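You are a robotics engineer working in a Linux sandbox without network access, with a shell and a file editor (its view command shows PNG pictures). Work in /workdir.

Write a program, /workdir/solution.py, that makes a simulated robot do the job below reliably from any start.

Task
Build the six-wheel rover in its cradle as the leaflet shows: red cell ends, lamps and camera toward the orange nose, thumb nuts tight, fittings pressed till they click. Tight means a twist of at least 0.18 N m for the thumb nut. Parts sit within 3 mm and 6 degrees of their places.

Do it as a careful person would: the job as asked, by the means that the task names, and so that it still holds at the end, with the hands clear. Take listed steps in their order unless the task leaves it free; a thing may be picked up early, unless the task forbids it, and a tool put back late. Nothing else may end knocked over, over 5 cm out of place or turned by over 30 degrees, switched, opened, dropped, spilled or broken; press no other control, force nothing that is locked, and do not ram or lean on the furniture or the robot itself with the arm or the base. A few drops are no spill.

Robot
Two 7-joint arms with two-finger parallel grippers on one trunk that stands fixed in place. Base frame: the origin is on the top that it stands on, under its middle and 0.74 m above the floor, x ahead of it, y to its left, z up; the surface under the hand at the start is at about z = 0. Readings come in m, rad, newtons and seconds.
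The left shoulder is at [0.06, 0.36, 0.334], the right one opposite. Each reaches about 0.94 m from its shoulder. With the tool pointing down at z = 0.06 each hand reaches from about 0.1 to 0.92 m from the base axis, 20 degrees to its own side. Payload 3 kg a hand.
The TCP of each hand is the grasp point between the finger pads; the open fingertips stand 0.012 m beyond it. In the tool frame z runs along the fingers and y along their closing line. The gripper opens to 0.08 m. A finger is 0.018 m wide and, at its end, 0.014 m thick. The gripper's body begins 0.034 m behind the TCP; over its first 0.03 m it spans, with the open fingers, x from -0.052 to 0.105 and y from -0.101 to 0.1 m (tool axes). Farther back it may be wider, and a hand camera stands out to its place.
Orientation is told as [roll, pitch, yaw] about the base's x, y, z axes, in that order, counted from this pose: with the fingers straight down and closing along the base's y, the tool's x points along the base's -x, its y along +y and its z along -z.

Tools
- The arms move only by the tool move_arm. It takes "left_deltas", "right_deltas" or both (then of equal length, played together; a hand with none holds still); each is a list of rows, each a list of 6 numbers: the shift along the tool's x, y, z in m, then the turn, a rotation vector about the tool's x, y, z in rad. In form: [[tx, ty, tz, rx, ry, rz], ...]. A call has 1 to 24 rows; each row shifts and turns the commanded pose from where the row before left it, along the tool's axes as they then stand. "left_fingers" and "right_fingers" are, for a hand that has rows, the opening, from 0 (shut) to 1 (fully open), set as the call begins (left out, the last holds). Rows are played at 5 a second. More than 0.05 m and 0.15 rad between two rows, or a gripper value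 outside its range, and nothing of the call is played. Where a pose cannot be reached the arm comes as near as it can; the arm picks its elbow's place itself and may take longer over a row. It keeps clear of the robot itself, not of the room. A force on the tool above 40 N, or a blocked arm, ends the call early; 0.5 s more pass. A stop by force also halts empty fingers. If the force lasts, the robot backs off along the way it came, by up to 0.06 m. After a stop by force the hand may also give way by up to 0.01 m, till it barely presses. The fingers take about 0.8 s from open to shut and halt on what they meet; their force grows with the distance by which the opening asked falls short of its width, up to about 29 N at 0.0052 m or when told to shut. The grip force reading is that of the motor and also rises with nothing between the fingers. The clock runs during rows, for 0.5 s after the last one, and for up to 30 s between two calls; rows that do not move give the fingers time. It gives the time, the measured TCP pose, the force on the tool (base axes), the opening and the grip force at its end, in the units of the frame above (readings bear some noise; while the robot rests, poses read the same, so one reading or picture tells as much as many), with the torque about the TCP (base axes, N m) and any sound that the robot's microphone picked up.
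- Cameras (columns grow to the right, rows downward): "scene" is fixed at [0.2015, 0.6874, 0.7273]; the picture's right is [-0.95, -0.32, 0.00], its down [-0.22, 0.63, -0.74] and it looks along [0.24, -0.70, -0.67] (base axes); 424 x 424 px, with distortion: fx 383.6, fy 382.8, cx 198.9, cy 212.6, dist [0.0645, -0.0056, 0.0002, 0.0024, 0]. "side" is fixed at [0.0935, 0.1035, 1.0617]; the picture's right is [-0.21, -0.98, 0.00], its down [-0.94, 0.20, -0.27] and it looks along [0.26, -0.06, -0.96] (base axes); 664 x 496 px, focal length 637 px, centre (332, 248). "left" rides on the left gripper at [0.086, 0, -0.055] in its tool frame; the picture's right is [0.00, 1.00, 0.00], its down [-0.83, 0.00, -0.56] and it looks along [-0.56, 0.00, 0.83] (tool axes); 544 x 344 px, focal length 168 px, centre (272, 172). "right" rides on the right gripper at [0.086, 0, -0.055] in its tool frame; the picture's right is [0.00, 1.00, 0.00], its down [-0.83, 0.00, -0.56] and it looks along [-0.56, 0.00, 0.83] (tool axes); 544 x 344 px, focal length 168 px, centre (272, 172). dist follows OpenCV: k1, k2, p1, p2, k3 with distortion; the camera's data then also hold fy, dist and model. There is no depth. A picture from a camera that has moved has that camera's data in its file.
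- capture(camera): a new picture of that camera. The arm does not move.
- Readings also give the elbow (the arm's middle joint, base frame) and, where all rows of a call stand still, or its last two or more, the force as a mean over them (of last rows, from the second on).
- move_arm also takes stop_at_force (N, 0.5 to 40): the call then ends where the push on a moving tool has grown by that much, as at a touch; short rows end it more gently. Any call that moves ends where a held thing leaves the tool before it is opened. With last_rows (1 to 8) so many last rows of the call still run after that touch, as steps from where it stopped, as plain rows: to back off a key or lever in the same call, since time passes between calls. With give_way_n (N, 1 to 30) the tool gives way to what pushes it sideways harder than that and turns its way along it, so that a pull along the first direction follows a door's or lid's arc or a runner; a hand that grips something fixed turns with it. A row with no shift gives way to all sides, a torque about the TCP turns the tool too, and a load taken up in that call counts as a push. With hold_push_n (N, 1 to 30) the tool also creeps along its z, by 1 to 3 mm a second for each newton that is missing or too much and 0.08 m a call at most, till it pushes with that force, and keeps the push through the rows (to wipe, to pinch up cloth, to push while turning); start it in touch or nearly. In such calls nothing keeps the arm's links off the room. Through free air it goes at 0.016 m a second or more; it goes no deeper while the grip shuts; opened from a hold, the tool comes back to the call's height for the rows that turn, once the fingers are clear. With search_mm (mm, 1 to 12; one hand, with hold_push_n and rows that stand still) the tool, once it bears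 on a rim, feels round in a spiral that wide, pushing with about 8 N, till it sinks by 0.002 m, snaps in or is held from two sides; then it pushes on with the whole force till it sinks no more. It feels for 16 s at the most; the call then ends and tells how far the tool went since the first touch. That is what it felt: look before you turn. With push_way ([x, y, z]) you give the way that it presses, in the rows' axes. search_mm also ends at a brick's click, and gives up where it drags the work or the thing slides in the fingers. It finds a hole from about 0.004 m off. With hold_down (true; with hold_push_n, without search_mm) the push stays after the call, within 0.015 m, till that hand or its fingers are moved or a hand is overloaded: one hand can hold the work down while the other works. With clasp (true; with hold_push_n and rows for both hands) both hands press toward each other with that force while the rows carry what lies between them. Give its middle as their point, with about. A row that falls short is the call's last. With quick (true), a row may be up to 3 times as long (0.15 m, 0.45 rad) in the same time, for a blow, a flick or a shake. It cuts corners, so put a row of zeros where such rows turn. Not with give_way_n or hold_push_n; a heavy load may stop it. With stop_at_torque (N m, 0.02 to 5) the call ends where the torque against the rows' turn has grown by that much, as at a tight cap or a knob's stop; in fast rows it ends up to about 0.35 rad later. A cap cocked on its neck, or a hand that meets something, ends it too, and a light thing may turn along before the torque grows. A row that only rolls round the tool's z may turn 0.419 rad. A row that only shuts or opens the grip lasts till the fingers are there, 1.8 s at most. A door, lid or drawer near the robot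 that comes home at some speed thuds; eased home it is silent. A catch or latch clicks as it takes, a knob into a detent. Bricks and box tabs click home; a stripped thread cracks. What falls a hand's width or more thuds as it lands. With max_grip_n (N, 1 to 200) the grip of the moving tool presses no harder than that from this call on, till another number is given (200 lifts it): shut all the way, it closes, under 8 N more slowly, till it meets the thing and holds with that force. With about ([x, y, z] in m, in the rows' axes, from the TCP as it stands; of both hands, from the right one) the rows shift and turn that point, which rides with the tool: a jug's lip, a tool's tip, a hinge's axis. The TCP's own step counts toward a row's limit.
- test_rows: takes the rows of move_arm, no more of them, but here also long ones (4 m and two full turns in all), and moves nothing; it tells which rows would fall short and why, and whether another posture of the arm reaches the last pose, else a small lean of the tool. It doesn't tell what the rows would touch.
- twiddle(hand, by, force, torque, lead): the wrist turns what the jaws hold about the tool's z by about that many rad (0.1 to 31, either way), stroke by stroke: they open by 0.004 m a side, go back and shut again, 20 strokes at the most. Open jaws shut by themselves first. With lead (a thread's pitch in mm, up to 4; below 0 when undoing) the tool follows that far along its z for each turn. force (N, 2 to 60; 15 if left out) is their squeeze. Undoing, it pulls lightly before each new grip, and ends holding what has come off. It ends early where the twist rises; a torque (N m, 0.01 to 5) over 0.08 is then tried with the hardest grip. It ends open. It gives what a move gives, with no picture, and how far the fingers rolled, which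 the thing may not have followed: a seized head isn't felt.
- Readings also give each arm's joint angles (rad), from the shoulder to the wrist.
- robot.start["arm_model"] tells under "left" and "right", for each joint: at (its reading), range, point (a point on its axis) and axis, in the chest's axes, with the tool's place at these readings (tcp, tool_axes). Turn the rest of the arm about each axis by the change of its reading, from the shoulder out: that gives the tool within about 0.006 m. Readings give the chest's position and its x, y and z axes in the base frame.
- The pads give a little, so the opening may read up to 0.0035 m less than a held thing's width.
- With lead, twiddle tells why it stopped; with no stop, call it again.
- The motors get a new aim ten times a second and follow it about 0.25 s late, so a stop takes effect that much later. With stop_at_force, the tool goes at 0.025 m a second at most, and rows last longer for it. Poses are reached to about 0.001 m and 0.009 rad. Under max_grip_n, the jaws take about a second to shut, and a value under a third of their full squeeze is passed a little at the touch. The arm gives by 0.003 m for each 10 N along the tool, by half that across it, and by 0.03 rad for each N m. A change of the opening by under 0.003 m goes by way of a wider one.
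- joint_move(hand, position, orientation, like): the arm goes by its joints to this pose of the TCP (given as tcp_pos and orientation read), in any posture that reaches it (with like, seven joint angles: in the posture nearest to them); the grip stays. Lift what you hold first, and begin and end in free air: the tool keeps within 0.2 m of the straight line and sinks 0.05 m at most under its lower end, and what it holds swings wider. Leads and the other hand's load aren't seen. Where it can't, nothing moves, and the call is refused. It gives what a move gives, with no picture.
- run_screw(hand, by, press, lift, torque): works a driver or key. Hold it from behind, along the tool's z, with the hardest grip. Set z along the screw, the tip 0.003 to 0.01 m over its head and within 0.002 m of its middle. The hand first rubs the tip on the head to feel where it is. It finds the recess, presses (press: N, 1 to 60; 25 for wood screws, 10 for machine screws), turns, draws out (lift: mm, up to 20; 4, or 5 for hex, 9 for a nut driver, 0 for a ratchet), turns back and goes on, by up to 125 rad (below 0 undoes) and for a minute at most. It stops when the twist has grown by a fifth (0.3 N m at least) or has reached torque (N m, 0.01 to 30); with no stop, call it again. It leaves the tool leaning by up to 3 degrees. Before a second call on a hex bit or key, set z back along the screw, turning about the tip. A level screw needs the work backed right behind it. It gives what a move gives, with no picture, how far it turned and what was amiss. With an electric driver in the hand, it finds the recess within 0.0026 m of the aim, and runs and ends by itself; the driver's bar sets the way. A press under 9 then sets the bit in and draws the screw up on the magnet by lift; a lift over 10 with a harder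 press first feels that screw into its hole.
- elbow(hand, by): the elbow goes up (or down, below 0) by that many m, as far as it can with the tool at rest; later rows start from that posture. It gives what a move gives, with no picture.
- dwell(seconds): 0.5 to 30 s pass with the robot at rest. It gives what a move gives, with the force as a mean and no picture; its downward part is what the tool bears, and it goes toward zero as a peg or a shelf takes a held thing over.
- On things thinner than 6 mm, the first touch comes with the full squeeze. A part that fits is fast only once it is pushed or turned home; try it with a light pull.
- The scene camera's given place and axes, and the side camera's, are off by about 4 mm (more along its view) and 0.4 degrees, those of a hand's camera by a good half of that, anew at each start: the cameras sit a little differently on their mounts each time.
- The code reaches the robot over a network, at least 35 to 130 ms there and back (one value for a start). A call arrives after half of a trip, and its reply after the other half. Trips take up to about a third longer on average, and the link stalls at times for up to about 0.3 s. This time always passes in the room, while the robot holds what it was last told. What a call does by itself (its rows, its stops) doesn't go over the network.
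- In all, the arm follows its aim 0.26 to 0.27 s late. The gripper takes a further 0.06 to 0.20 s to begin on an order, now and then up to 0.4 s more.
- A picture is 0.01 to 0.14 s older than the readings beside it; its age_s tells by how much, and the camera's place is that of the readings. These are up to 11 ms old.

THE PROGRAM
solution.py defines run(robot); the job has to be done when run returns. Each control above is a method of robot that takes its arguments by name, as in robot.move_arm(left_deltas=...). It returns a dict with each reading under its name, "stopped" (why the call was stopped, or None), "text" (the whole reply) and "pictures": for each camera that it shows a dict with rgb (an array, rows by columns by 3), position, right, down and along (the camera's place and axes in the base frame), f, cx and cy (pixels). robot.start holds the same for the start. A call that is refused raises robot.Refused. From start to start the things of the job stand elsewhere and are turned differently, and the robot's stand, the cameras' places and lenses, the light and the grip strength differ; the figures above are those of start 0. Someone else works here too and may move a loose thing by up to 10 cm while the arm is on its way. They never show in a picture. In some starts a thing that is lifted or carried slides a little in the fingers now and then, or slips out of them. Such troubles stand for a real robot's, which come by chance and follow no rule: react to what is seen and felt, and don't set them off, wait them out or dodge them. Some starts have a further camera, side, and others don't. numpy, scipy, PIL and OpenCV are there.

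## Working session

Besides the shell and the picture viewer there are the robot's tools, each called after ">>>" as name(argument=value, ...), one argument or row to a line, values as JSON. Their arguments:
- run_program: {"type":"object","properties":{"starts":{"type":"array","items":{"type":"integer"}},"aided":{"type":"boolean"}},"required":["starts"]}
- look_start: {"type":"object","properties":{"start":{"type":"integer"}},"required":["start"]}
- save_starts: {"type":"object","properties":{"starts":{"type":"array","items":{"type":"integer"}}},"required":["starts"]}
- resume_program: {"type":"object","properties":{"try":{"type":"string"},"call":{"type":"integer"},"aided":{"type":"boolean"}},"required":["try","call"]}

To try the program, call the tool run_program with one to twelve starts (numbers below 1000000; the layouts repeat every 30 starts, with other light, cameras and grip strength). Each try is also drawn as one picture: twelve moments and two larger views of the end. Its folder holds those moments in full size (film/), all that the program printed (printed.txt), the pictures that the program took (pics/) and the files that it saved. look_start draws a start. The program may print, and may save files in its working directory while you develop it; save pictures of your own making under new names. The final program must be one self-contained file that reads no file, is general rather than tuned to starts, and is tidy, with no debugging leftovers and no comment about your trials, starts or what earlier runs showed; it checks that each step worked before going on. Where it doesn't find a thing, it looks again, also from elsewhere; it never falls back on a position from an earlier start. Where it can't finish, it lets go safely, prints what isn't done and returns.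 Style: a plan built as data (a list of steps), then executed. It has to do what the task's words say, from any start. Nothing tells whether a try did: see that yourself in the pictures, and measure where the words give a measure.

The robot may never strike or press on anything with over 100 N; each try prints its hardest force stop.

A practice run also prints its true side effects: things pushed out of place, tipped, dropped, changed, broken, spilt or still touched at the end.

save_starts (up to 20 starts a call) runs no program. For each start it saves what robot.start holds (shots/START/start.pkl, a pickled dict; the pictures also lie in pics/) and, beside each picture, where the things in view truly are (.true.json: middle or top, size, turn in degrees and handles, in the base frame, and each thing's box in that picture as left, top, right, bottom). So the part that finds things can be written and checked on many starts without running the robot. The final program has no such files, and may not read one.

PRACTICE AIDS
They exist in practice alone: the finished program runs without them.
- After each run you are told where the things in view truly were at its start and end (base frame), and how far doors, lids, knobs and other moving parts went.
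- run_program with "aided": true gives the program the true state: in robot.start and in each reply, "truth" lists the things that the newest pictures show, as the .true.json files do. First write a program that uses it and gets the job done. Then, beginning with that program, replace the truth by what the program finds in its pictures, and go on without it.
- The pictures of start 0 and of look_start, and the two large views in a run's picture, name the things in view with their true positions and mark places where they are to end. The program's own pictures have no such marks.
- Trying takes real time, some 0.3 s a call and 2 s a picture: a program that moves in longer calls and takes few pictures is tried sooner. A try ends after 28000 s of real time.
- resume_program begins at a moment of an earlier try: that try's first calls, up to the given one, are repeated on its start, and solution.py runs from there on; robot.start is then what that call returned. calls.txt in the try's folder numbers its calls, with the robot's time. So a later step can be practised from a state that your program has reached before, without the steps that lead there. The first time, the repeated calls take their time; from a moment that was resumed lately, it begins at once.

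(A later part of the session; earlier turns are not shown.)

View /workdir/v/lay0.png

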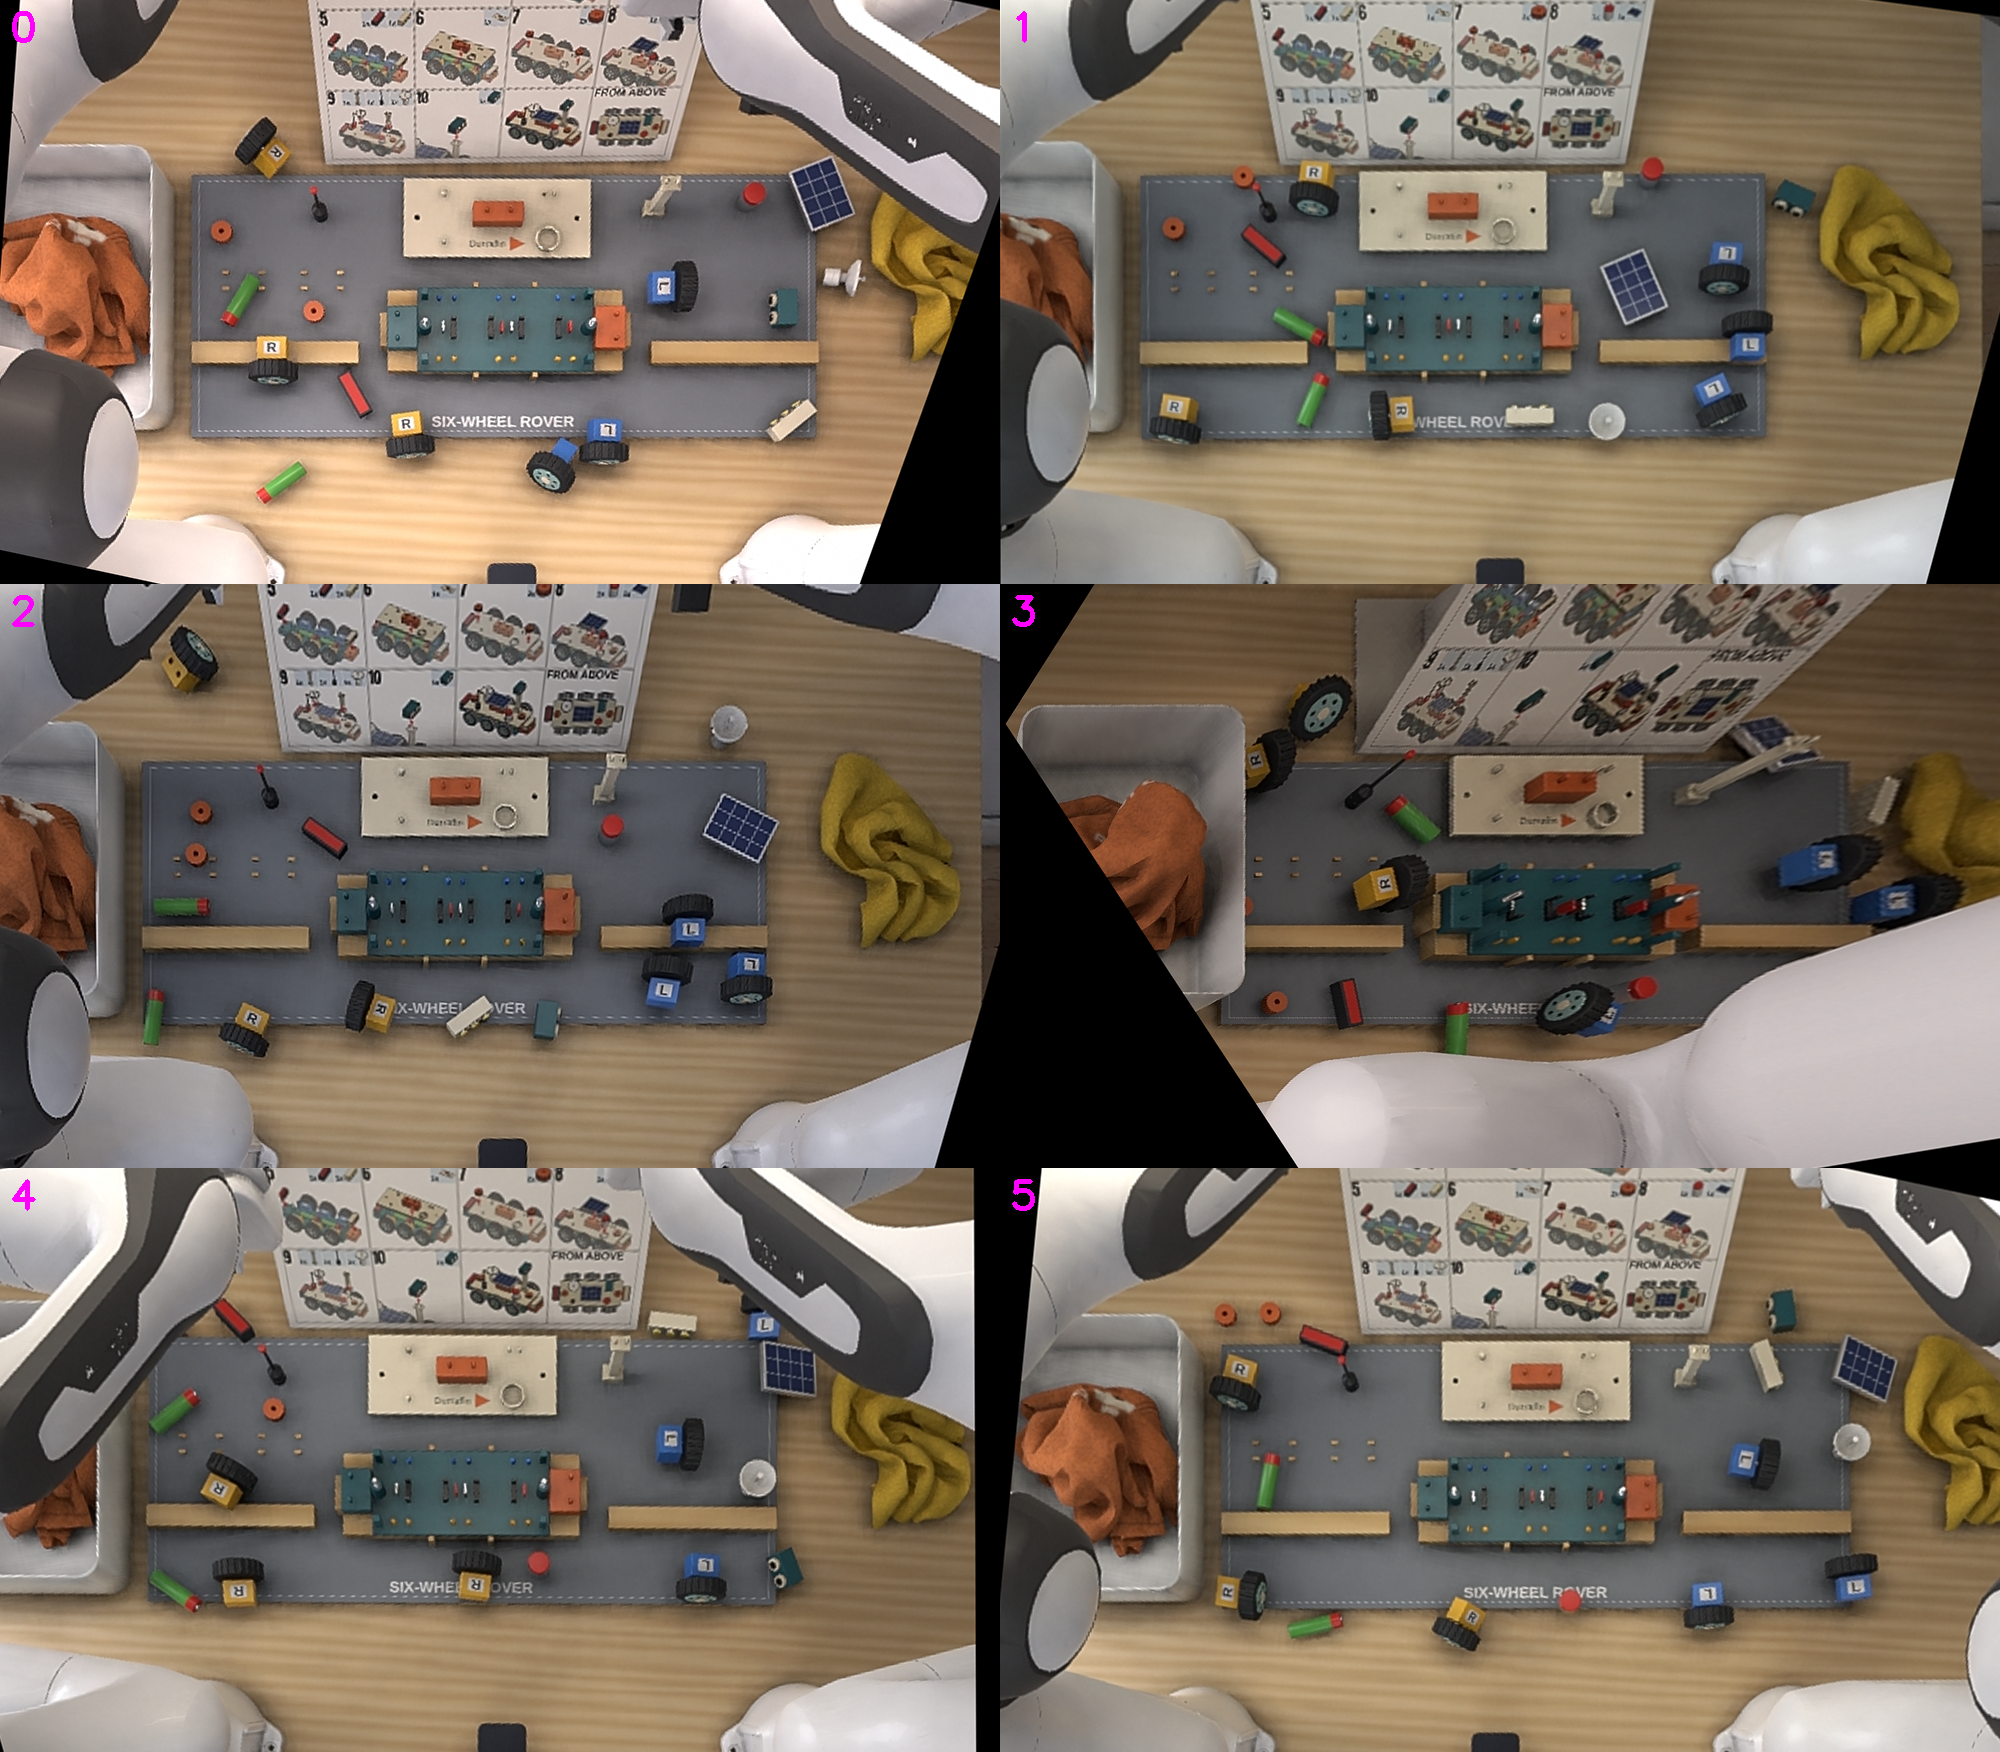

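View /workdir/v/lay1.png

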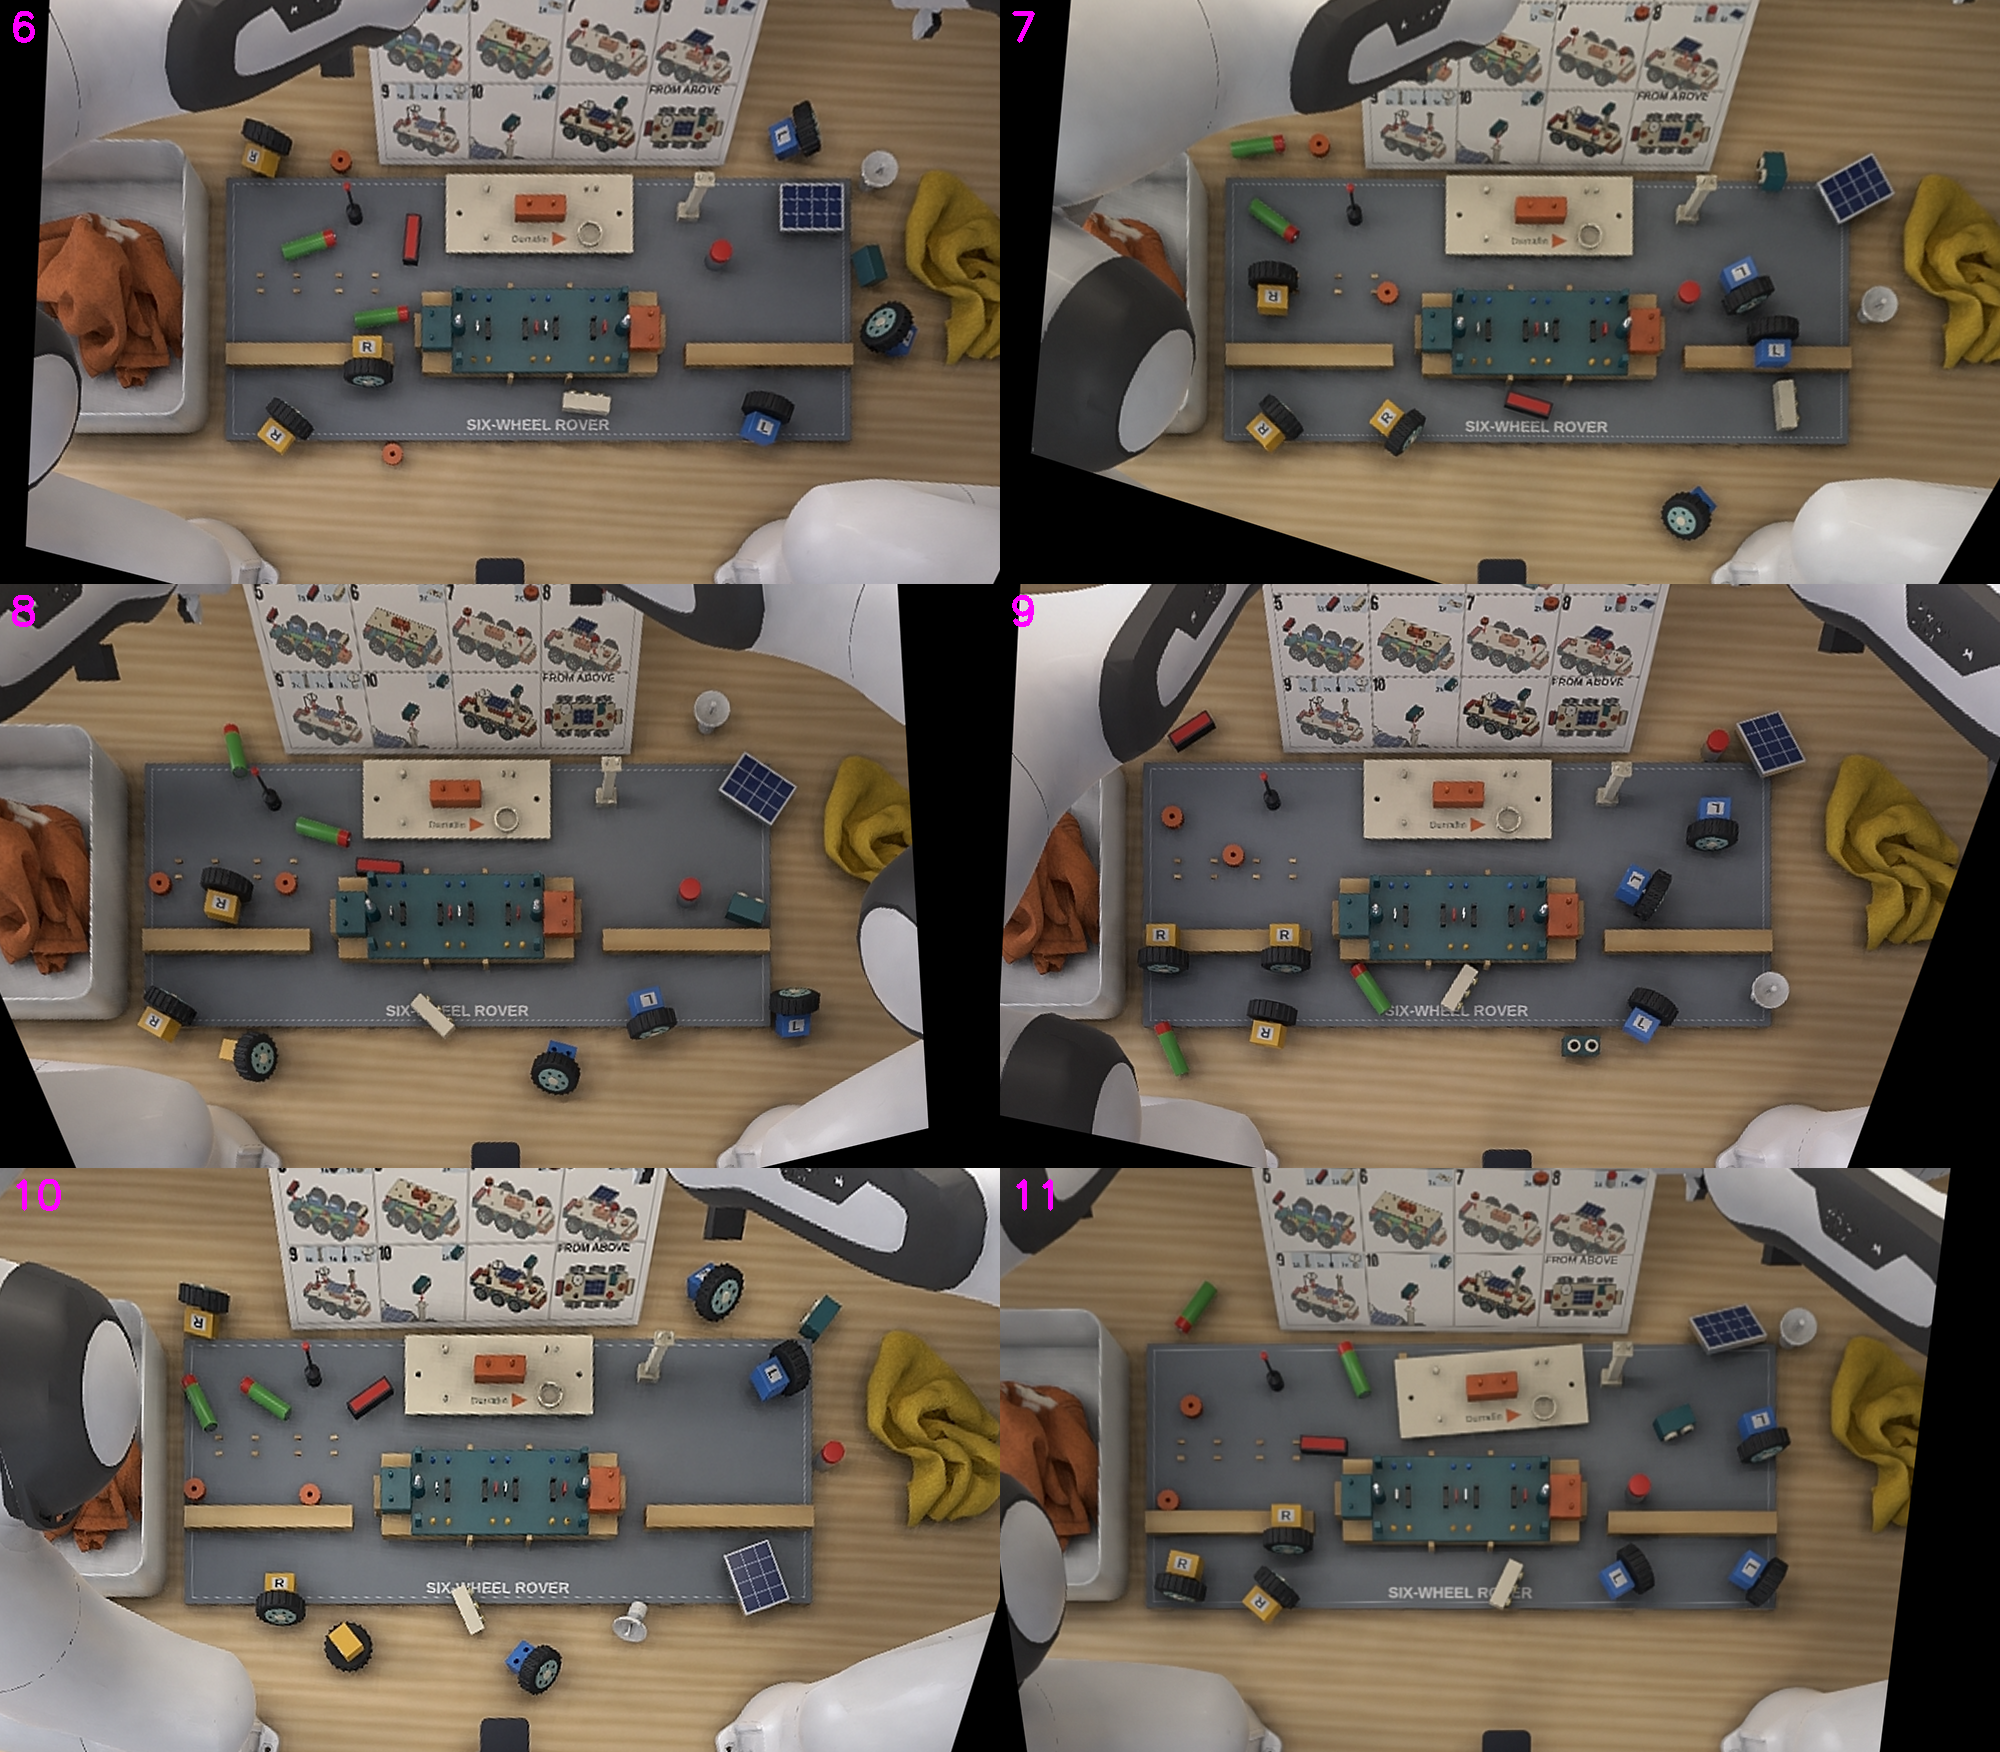

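View /workdir/v/lay4.png

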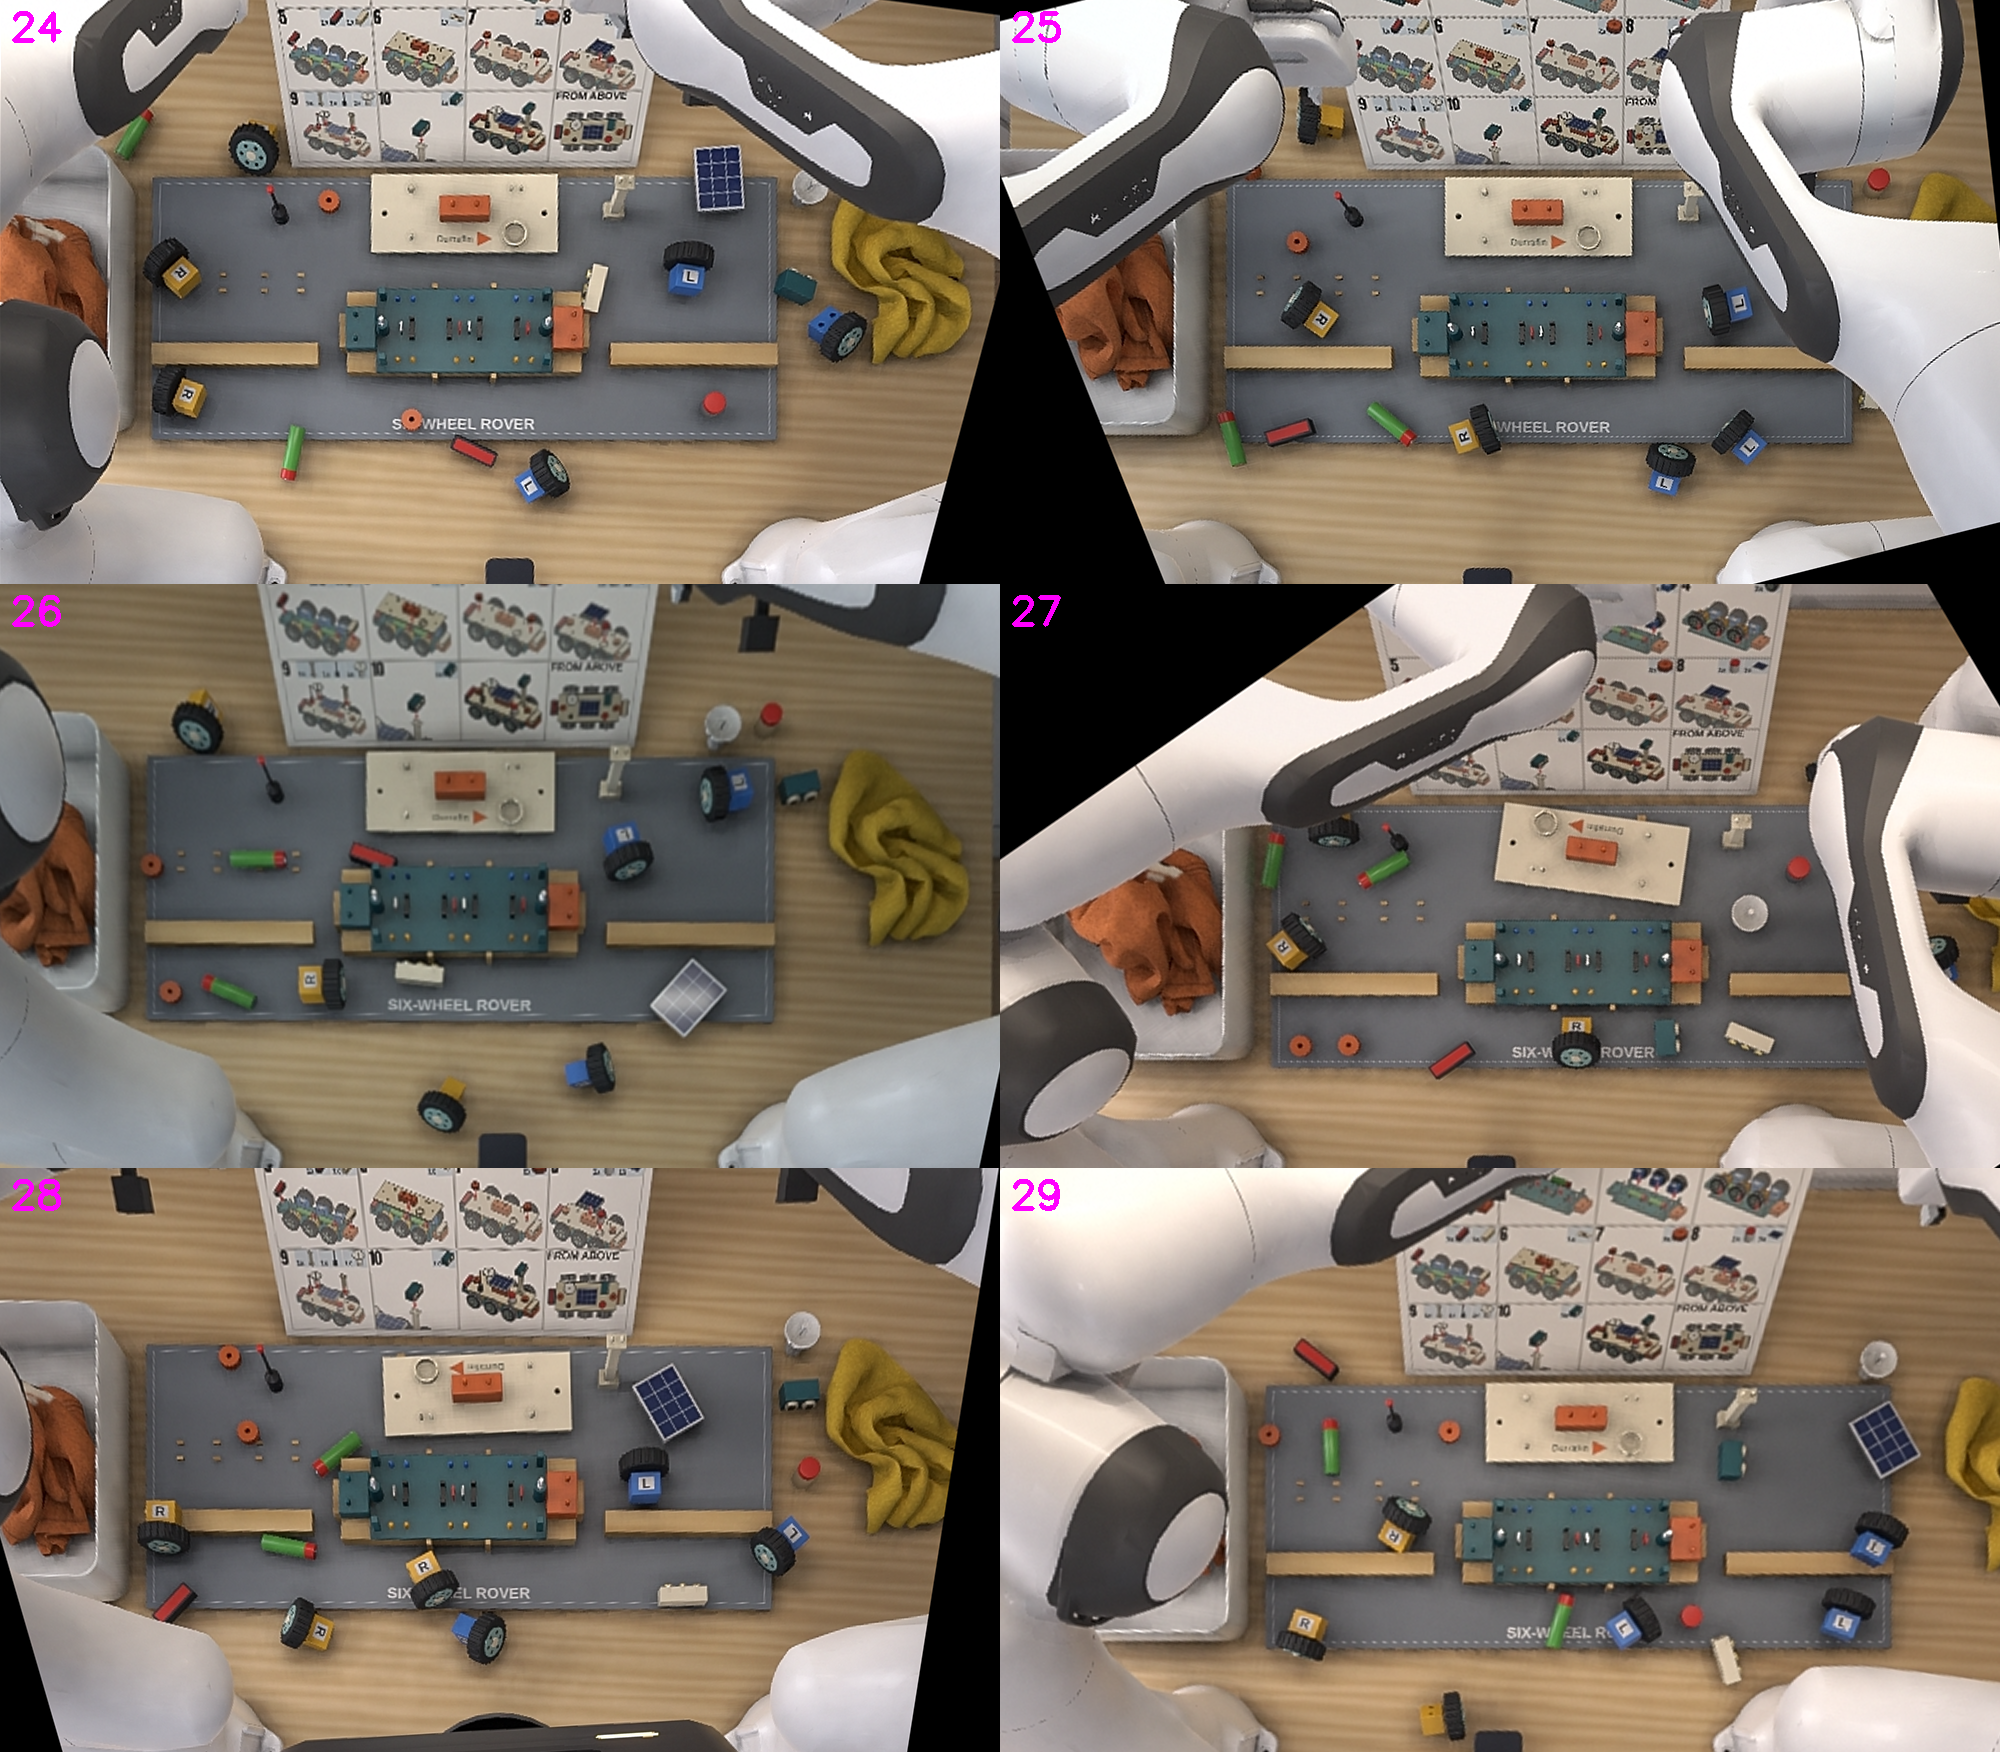

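```bash
cd /workdir; cat > solution.py <<'E'
import numpy as np, time, os, pickle, sys
from scipy.spatial.transform import Rotation as Rot
R0=np.diag([-1.,1,-1])
def pose(r,h):
    return np.array(r[h+'_tcp_pos']), Rot.from_euler('xyz',r[h+'_orientation']).as_matrix()@R0
def run(robot):
    print(os.getcwd(), os.listdir('.'), os.path.exists('/workdir/shots'), sys.version, os.cpu_count())
    r=robot.start
    def go(h,p,rpy):
        nonlocal r
        p0,Ra=pose(r,h); Rb=Rot.from_euler('xyz',rpy).as_matrix()@R0
        rv=Rot.from_matrix(Ra.T@Rb).as_rotvec()
        n=int(max(1,np.ceil(np.linalg.norm(p-p0)/0.045),np.ceil(np.linalg.norm(rv)/0.14)))
        rows=[]
        for i in range(n):
            Ri=Ra@Rot.from_rotvec(rv*i/n).as_matrix()
            rows.append(list(Ri.T@(p-p0)/n)+list(rv/n))
        t=time.time()
        r=robot.move_arm(**{h+'_deltas':rows})
        print('move',n,time.time()-t,list(r['pictures']) if 'pictures' in r else None, r['time_s'], r[h+'_tcp_pos'], r[h+'_orientation'])
    def cap(c):
        t=time.time(); q=robot.capture(camera=c); print('cap',time.time()-t,q['time_s'],list(q['pictures']))
        return q
    go('left',np.array([0.45,0.45,0.35]),[0,0,0])
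    print(r['text']); print({k:v for k,v in r.items() if k not in('text','pictures')})
    go('right',np.array([0.55,0.0,0.25]),[0,-0.5,0])
    q=cap('right'); print(q['text'])
    for y in (0.1,-0.1):
        go('right',np.array([0.59,y,0.26]),[0,-0.5,0]); cap('right')
        go('right',np.array([0.55,y,0.16]),[0,-0.5,0]); cap('right')
    go('right',np.array([0.4,0.0,0.25]),[0,0,0]); cap('scene'); cap('side')
    t=time.time(); x=robot.test_rows(right_deltas=[[0,0,0.1,0,0,3.0]]); print(time.time()-t, x['text'], list(x))
E
```

```text
(no output)
```

>>> run_program(
  starts=[0],
  aided=true,
)

```text
start 0: the program crashed; ended at 3 s after 3 calls; force stops 0; side effects: none; picture: runs/003_start0/film.png
truly, at the start (base frame, m): rover deck middle [0.487, 0.009, 0.036], turned -90.0 degrees; sample canister middle [0.509, -0.293, 0.027], turned 164.0 degrees; green cell middle [0.388, 0.318, 0.019], turned 149.0 degrees; green cell middle [0.17, 0.27, 0.009], turned 127.0 degrees; yellow wheel unit middle [0.566, 0.287, 0.026], turned 148.0 degrees; yellow wheel unit middle [0.313, 0.275, 0.039], turned -90.0 degrees; yellow wheel unit middle [0.226, 0.115, 0.029], turned -84.0 degrees; blue wheel unit middle [0.192, -0.062, 0.026], turned -9.0 degrees; blue wheel unit middle [0.399, -0.195, 0.039], turned -178.0 degrees; blue wheel unit middle [0.218, -0.118, 0.029], turned 89.0 degrees; headlamp bar middle [0.244, -0.345, 0.019], turned 39.0 degrees; rear bumper middle [0.276, 0.18, 0.018], turned -60.0 degrees; thumb nut middle [0.471, 0.34, 0.017], turned -23.0 degrees; thumb nut middle [0.375, 0.229, 0.017], turned -10.0 degrees; camera mast middle [0.5, -0.18, 0.055], turned -90.0 degrees; rover camera middle [0.378, -0.336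, 0.021], turned 92.0 degrees
truly, at the end (base frame, m): rover deck middle [0.487, 0.009, 0.036], turned -90.0 degrees; sample canister middle [0.509, -0.293, 0.027], turned 164.0 degrees; green cell middle [0.388, 0.318, 0.019], turned 149.0 degrees; green cell middle [0.17, 0.27, 0.009], turned 127.0 degrees; yellow wheel unit middle [0.566, 0.287, 0.026], turned 148.0 degrees; yellow wheel unit middle [0.313, 0.275, 0.039], turned -90.0 degrees; yellow wheel unit middle [0.226, 0.115, 0.029], turned -84.0 degrees; blue wheel unit middle [0.192, -0.062, 0.026], turned -9.0 degrees; blue wheel unit middle [0.399, -0.195, 0.039], turned -178.0 degrees; blue wheel unit middle [0.218, -0.118, 0.029], turned 89.0 degrees; headlamp bar middle [0.244, -0.345, 0.019], turned 39.0 degrees; rear bumper middle [0.276, 0.18, 0.018], turned -60.0 degrees; thumb nut middle [0.471, 0.34, 0.017], turned -23.0 degrees; thumb nut middle [0.375, 0.229, 0.017], turned -10.0 degrees; camera mast middle [0.5, -0.18, 0.055], turned -90.0 degrees; rover camera middle [0.378, -0.336, 0.021], turned 92.0 degrees
.009], 'size': [0.065, 0.018, 0.018], 'yaw': 127.0, 'tilt': 9, 'foot_top_z': [-0.001, 0.019]}, {'name': 'yellow wheel unit', 'centre': [0.566, 0.287, 0.026], 'size': [0.058, 0.049, 0.058], 'yaw': 148.0, 'tilt': 33, 'foot_top_z': [-0.019, 0.071]}, {'name': 'yellow wheel unit', 'centre': [0.313, 0.275, 0.039], 'size': [0.058, 0.049, 0.058], 'yaw': -90.0, 'tilt': 0, 'foot_top_z': [0.01, 0.068]}, {'name': 'yellow wheel unit', 'centre': [0.226, 0.115, 0.029], 'size': [0.058, 0.049, 0.058], 'yaw': -84.0, 'tilt': 9, 'foot_top_z': [-0.005, 0.062]}, {'name': 'blue wheel unit', 'centre': [0.192, -0.062, 0.026], 'size': [0.058, 0.049, 0.058], 'yaw': -9.0, 'tilt': 82, 'foot_top_z': [-0.014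, 0.065]}, {'name': 'blue wheel unit', 'centre': [0.399, -0.195, 0.039], 'size': [0.058, 0.049, 0.058], 'yaw': -178.0, 'tilt': 9, 'foot_top_z': [0.005, 0.072]}, {'name': 'blue wheel unit', 'centre': [0.218, -0.118, 0.029], 'size': [0.058, 0.049, 0.058], 'yaw': 89.0, 'tilt': 9, 'foot_top_z': [-0.005, 0.062]}, {'name': 'headlamp bar', 'centre': [0.244, -0.345, 0.019], 'size': [0.018, 0.056, 0.018], 'yaw': 39.0, 'tilt': 0, 'foot_top_z': [0.01, 0.028]}, {'name': 'rear bumper', 'centre': [0.276, 0.18, 0.018], 'size': [0.018, 0.056, 0.016], 'yaw': -60.0, 'tilt': 0, 'foot_top_z': [0.01, 0.026]}, {'name': 'thumb nut', 'centre': [0.471, 0.34, 0.017], 'size': [0.025, 0.025, 0.014], 'yaw': -23.0, 'tilt': 0, 'foot_top_z': [0.01, 0.024]}, {'name': 'thumb nut', 'centre': [0.375, 0.229, 0.017], 'size': [0.025, 0.025, 0.014], 'yaw': -10.0, 'tilt': 0, 'foot_top_z': [0.01, 0.024]}, {'name': 'camera mast', 'centre': [0.5, -0.18, 0.055], 'size': [0.024, 0.018, 0.09], 'yaw': -90.0, 'tilt': 0, 'foot_top_z': [0.01, 0.1]}, {'name': 'rover camera', 'centre': [0.378, -0.336, 0.021], 'size': [0.024, 0.042, 0.022], 'yaw': 92.0, 'tilt': 0, 'foot_top_z': [0.01, 0.032]}]}
move 5 0.8737423419952393 [] 3.3 [0.5506, -0.0014, 0.2505] [-0.006, -0.497, 0.0]
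Traceback (most recent call last):
  File "solution.py", line 27, in run
    q=cap('right'); print(q['text'])
  File "solution.py", line 22, in cap
    t=time.time(); q=robot.capture(camera=c); print('cap',time.time()-t,q['time_s'],list(q['pictures']))
                                                                        ~^^^^^^^^^^
KeyError: 'time_s'
```

```bash
cd /workdir; ls -R runs | head -40; cut -c1-700 runs/003_start0/printed.txt | head -40; cat runs/003_start0/calls.txt | cut -c1-400
```

```text
runs:
003_start0

runs/003_start0:
calls.txt
film
film.png
pics
printed.txt
solution.py

runs/003_start0/film:
00_0s.png
01_0s.png
02_0s.png
03_0s.png
04_0s.png
05_0s.png
06_3s.png
07_3s.png
08_3s.png
09_3s.png
10_3s.png
11_3s.png

runs/003_start0/pics:
000_left.json
000_left.png
000_right.json
000_right.png
000_scene.json
000_scene.png
000_side.json
000_side.png
003_right.json
003_right.png
/workdir/runs/003_start0 ['.link', 'solution.py', 'printed.txt', 'pics'] True 3.13.15 (main, Aug  5 2026, 12:25:43) [GCC 15.3.0] 2
move 5 0.9635846614837646 [] 1.7 [0.4499, 0.4503, 0.3494] [-0.002, -0.002, 0.0]
time_s: 1.7
left_tcp_pos: [0.4499, 0.4503, 0.3494]
left_orientation: [-0.002, -0.002, 0.0]
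left_ft_force: [-0.6, 0.3, 0.0]
left_wrist_torque: [-0.03, 0.02, -0.01]
left_opening: 0.0799
left_gripper_force: 0.1
left_joint angles: [-0.103, -0.469, -0.113, 2.498, -0.056, 1.11, -0.18]
left_elbow: [-0.0111, 0.3638, 0.6503]
right_tcp_pos: [0.5166, -0.1491, 0.3594]
right_orientation: [0.0, 0.0, 0.0]
right_ft_force: [0.0, -0.7, -0.6]
right_wrist_torque: [-0.02, 0.04, 0.01]
right_opening: 0.0798
right_gripper_force: 0.1
right_joint angles: [0.34, -0.154, 0.089, 2.173, 0.016, 1.122, 0.421]
right_elbow: [0.0879, -0.3401, 0.6586]
left joints allow a turn about the tool's z of: [4.363, -3.142]
chest position: [-0.0001, -0.0, 0.334]
chest axes: [[1.0, 0.0002, 0.0], [-0.0002, 1.0, 0.0], [0.0, 0.0, 1.0]]
{'stopped': None, 'time_s': 1.7, 'left_tcp_pos': [0.4499, 0.4503, 0.3494], 'left_orientation': [-0.002, -0.002, 0.0], 'left_ft_force': [-0.6, 0.3, 0.0], 'left_wrist_torque': [-0.03, 0.02, -0.01], 'left_opening': 0.0799, 'left_gripper_force': 0.1, 'left_joint angles': [-0.103, -0.469, -0.113, 2.498, -0.056, 1.11, -0.18], 'left_elbow': [-0.0111, 0.3638, 0.6503], 'right_tcp_pos': [0.5166, -0.1491, 0.3594], 'right_orientation': [0.0, 0.0, 0.0], 'right_ft_force': [0.0, -0.7, -0.6], 'right_wrist_torque': [-0.02, 0.04, 0.01], 'right_opening': 0.0798, 'right_gripper_force': 0.1, 'right_joint angles': [0.34, -0.154, 0.089, 2.173, 0.016, 1.122, 0.421], 'right_elbow': [0.0879, -0.3401, 0.6586], "left j
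move 5 0.8737423419952393 [] 3.3 [0.5506, -0.0014, 0.2505] [-0.006, -0.497, 0.0]
Traceback (most recent call last):
  File "solution.py", line 27, in run
    q=cap('right'); print(q['text'])
  File "solution.py", line 22, in cap
    t=time.time(); q=robot.capture(camera=c); print('cap',time.time()-t,q['time_s'],list(q['pictures']))
                                                                        ~^^^^^^^^^^
KeyError: 'time_s'
1 1.7 s move_arm
2 3.3 s move_arm
3 3.4 s capture
```

>>> look_start(
  start=22,
)

```text
time_s: 0.0
left_tcp_pos: [0.5734, 0.1277, 0.3489]
left_orientation: [0.0, 0.0, 0.0]
left_ft_force: [-0.1, 0.0, -0.9]
left_wrist_torque: [-0.01, 0.02, -0.02]
left_opening: 0.0802
left_gripper_force: 0.1
left_joint angles: [0.33, 0.035, 0.096, 1.981, -0.003, 1.126, 0.428]
left_elbow: [0.1463, 0.3212, 0.6456]
right_tcp_pos: [0.4315, -0.3184, 0.3523]
right_orientation: [0.0, 0.0, 0.0]
right_ft_force: [0.3, -0.2, -0.5]
right_wrist_torque: [-0.03, -0.04, 0.01]
right_opening: 0.0799
right_gripper_force: 0.1
right_joint angles: [0.028, -0.56, 0.075, 2.562, 0.044, 1.138, 0.073]
right_elbow: [-0.0391, -0.3566, 0.6471]
chest position: [-0.0002, 0.0001, 0.3338]
chest axes: [[1.0, 0.0, 0.0], [0.0, 1.0, 0.0], [0.0, 0.0, 1.0]]
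pictures: runs/004_start22/pics/000_scene.png, runs/004_start22/pics/000_right.png, runs/004_start22/pics/000_left.png, runs/004_start22/pics/000_side.png
```

```bash
cd /workdir; mkdir -p dev; cat > dev/base.py <<'E'
"""development helpers (not part of the final program)"""
import numpy as np, time, os, pickle, sys
from scipy.spatial.transform import Rotation as Rot
R0=np.diag([-1.,1,-1])
def RPY(r,p,y): return Rot.from_euler('xyz',[r,p,y]).as_matrix()@R0
class Dev:
    def __init__(s,robot):
        s.robot=robot; s.r=robot.start; s.shots=[]; s.t0=time.time()
    def pose(s,h):
        return np.array(s.r[h+'_tcp_pos']), RPY(*s.r[h+'_orientation'])
    def rows(s,p0,Ra,p,Rb,step=0.045,rstep=0.14):
        rv=Rot.from_matrix(Ra.T@Rb).as_rotvec()
        n=int(max(1,np.ceil(np.linalg.norm(p-p0)/step),np.ceil(np.linalg.norm(rv)/rstep)))
        return [list((Ra@Rot.from_rotvec(rv*i/n).as_matrix()).T@(p-p0)/n)+list(rv/n) for i in range(n)]
    def go(s,h,p,Rb=None,step=0.045,fingers=None,still=0,**kw):
        p0,Ra=s.pose(h); p=np.array(p,float)
        if Rb is None: Rb=Ra
        rows=s.rows(p0,Ra,p,Rb,step)+[[0]*6]*still
        if fingers is not None: kw[h+'_fingers']=fingers
        for i in range(0,len(rows),24):
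            t=time.time()
            s.r=s.robot.move_arm(**{h+'_deltas':rows[i:i+24]},**kw)
            if s.r['stopped']: break
        q,Rq=s.pose(h)
        print('go',h,np.round(p,4),'err',np.round((q-p)*1000,1),np.round(Rot.from_matrix(Rq@Rb.T).as_rotvec()*57.3,1),'t',s.r['time_s'],'real %.1f'%(time.time()-t),s.r['stopped'] or '',s.extra())
        return s.r
    def extra(s):
        return ' | '.join(l for l in s.r['text'].split('\n') if not l.startswith(('left_','right_','chest','time_s','left joints','right joints')))
    def cap(s,c,tag=''):
        t=time.time(); q=s.robot.capture(camera=c)
        p=q['pictures'][c]
        s.shots.append(dict(cam=c,tag=tag,pic=p,read={k:v for k,v in s.r.items() if k not in('pictures','arm_model')},truth=q.get('truth')))
        print('cap',len(s.shots)-1,c,tag,'real %.1f'%(time.time()-t))
        return q
    def save(s): pickle.dump(s.shots,open('shots.pkl','wb')); print('real',time.time()-s.t0)
E
cat > solution.py <<'E'
import sys; sys.path.insert(0,'/workdir/dev')
from base import *
def run(robot):
    d=Dev(robot)
    try: main(d)
    finally: d.save()
def main(d):
    d.go('left',[0.40,0.5,0.40],RPY(0,0,0))
    h='right'
    d.go(h,[0.5,0.0,0.3],RPY(0,0,0))
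    for (x,z) in ((0.635,0.235),(0.585,0.15)):
        for y in (0.15,0.05,-0.05,-0.15):
            d.go(h,[x,y,z],RPY(0,-0.25,0),still=2,stop_at_force=None) if 0 else d.go(h,[x,y,z],RPY(0,-0.25,0),still=2)
            q=d.cap(h,'leaflet')
    print(q['text'],list(q))
    d.go(h,[0.45,0,0.25],RPY(0,0,0))
    for y in (0.1,0,-0.1):
        d.go(h,[0.38,y,0.13],RPY(0,0,0),still=2); d.cap(h,'chassis')
    for y in (0.1,0,-0.1):
        d.go(h,[0.43,y,0.12],RPY(0,0.5,0),still=2); d.cap(h,'chassis top')
    d.go(h,[0.4,0,0.25],RPY(0,0,0))
    d.cap('scene'); d.cap('side')
    t=time.time(); x=d.robot.test_rows(right_deltas=[[0,0,0.1,0,0,3.0]]); print(time.time()-t, x['text'], list(x))
    x=d.robot.test_rows(right_deltas=[[0,0.4,-0.1,0,0,0]]); print(x['text'], list(x))
E
```

```text
(no output)
```

>>> run_program(
  starts=[0],
)

```text
start 0: the program ran to its end; ended at 34 s after 36 calls; force stops 0; side effects: none; picture: runs/005_start0/film.png
truly, at the start (base frame, m): rover deck middle [0.487, 0.009, 0.036], turned -90.0 degrees; sample canister middle [0.509, -0.293, 0.027], turned 164.0 degrees; green cell middle [0.388, 0.318, 0.019], turned 149.0 degrees; green cell middle [0.17, 0.27, 0.009], turned 127.0 degrees; yellow wheel unit middle [0.566, 0.287, 0.026], turned 148.0 degrees; yellow wheel unit middle [0.313, 0.275, 0.039], turned -90.0 degrees; yellow wheel unit middle [0.226, 0.115, 0.029], turned -84.0 degrees; blue wheel unit middle [0.192, -0.062, 0.026], turned -9.0 degrees; blue wheel unit middle [0.399, -0.195, 0.039], turned -178.0 degrees; blue wheel unit middle [0.218, -0.118, 0.029], turned 89.0 degrees; headlamp bar middle [0.244, -0.345, 0.019], turned 39.0 degrees; rear bumper middle [0.276, 0.18, 0.018],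 turned -60.0 degrees; thumb nut middle [0.471, 0.34, 0.017], turned -23.0 degrees; thumb nut middle [0.375, 0.229, 0.017], turned -10.0 degrees; camera mast middle [0.5, -0.18, 0.055], turned -90.0 degrees; rover camera middle [0.378, -0.336, 0.021], turned 92.0 degrees
truly, at the end (base frame, m): rover deck middle [0.487, 0.009, 0.036], turned -90.0 degrees; sample canister middle [0.509, -0.293, 0.027], turned 164.0 degrees; green cell middle [0.388, 0.318, 0.019], turned 149.0 degrees; green cell middle [0.17, 0.27, 0.009], turned 127.0 degrees; yellow wheel unit middle [0.566, 0.287, 0.026], turned 148.0 degrees; yellow wheel unit middle [0.313, 0.275, 0.039], turned -90.0 degrees; yellow wheel unit middle [0.226, 0.115, 0.029], turned -84.0 degrees; blue wheel unit middle [0.192, -0.062, 0.026], turned -9.0 degrees; blue wheel unit middle [0.399, -0.195, 0.039], turned -178.0 degrees; blue wheel unit middle [0.218, -0.118, 0.029], turned 89.0 degrees; headlamp bar middle [0.244, -0.345, 0.019], turned 39.0 degrees; rear bumper middle [0.276, 0.18, 0.018], turned -60.0 degrees; thumb nut middle [0.471, 0.34, 0.017], turned -23.0 degrees; thumb nut middle [0.375, 0.229, 0.017], turned -10.0 degrees; camera mast middle [0.5, -0.18, 0.055], turned -90.0 degrees; rover camera middle [0.378, -0.336, 0.021], turned 92.0 degrees
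go left [0.4 0.5 0.4] err [1.5 0.3 0.4] [0. 0. 0.] t 2.8 real 1.3  
go right [0.5 0.  0.3] err [ 0.4 -1.3 -0.3] [0. 0. 0.] t 4.9 real 1.0  
go right [0.635 0.15  0.235] err [-1.8  1.4  0.9] [-0.1  0.  -0. ] t 6.9 real 1.1  
cap 0 right leaflet real 0.9
go right [0.635 0.05  0.235] err [ 1.4  0.2 -0.1] [-0.  -0.  -0.1] t 9.3 real 1.2  
cap 1 right leaflet real 0.6
go right [ 0.635 -0.05   0.235] err [-0.1 -0.1 -0.7] [-0.  -0.  -0.1] t 10.9 real 0.9  
cap 2 right leaflet real 0.6
go right [ 0.635 -0.15   0.235] err [ 1.4 -0.8 -0.1] [ 0.  -0.1  0.1] t 12.5 real 0.8  
cap 3 right leaflet real 0.8
go right [0.585 0.15  0.15 ] err [-1.7  1.1 -0.3] [ 0.  -0.1  0.1] t 15.1 real 1.4  
cap 4 right leaflet real 0.7
go right [0.585 0.05  0.15 ] err [-0.5  0.1  0.7] [0.1 0.1 0.1] t 16.7 real 0.9  
cap 5 right leaflet real 0.6
go right [ 0.585 -0.05   0.15 ] err [-0.6  0.4 -0.3] [0.1 0.1 0.1] t 18.4 real 0.8  
cap 6 right leaflet real 0.7
go right [ 0.585 -0.15   0.15 ] err [-0.6 -0.8  0.8] [-0.2 -0.2 -0.3] t 20.0 real 1.0  
cap 7 right leaflet real 0.6
taken ['stopped', 'text', 'taken', 'pictures']
go right [0.45 0.   0.25] err [ 1.7 -0.1  1.4] [-0.1  0.1 -0.3] t 21.9 real 0.9  
go right [0.38 0.1  0.13] err [-0.2  1.1 -0.2] [-0.   0.1  0.2] t 23.6 real 0.9  
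cap 8 right chassis real 1.0
go right [0.38 0.   0.13] err [-0.3 -0.9 -1. ] [-0.   0.1  0.1] t 25.2 real 0.9  
cap 9 right chassis real 0.6
go right [ 0.38 -0.1   0.13] err [-0.1  0.7  0.2] [ 0.2 -0.  -0.3] t 26.9 real 0.8  
cap 10 right chassis real 0.6
go right [0.43 0.1  0.12] err [-1.4  0.3  1. ] [0.  0.1 0. ] t 28.9 real 1.2  
cap 11 right chassis top real 0.9
go right [0.43 0.   0.12] err [ 1.4  0.2 -1.1] [0.  0.1 0. ] t 30.5 real 0.9  
cap 12 right chassis top real 0.5
go right [ 0.43 -0.1   0.12] err [-0.8 -0.1 -0.2] [0.  0.1 0. ] t 32.1 real 1.0  
cap 13 right chassis top real 0.6
go right [0.4  0.   0.25] err [-1.1 -0.9  0.1] [-0.1 -0.3  0.2] t 33.5 real 0.8  
cap 14 scene  real 0.7
cap 15 side  real 0.6
0.390209436416626 right hand would fall short: row 1 (row 1: the arm would meet the robot's body; short by 0.033 m and 0.995 rad; another posture of the arm reaches the last pose) ['stopped', 'text', 'right hand would fall short', 'pictures']
right hand would fall short: row 1 (row 1: the arm would meet the other arm; short by 0.077 m and 0.0 rad; no clear posture reaches the last pose from here) ['stopped', 'text', 'right hand would fall short', 'pictures']
real 29.543546199798584
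```

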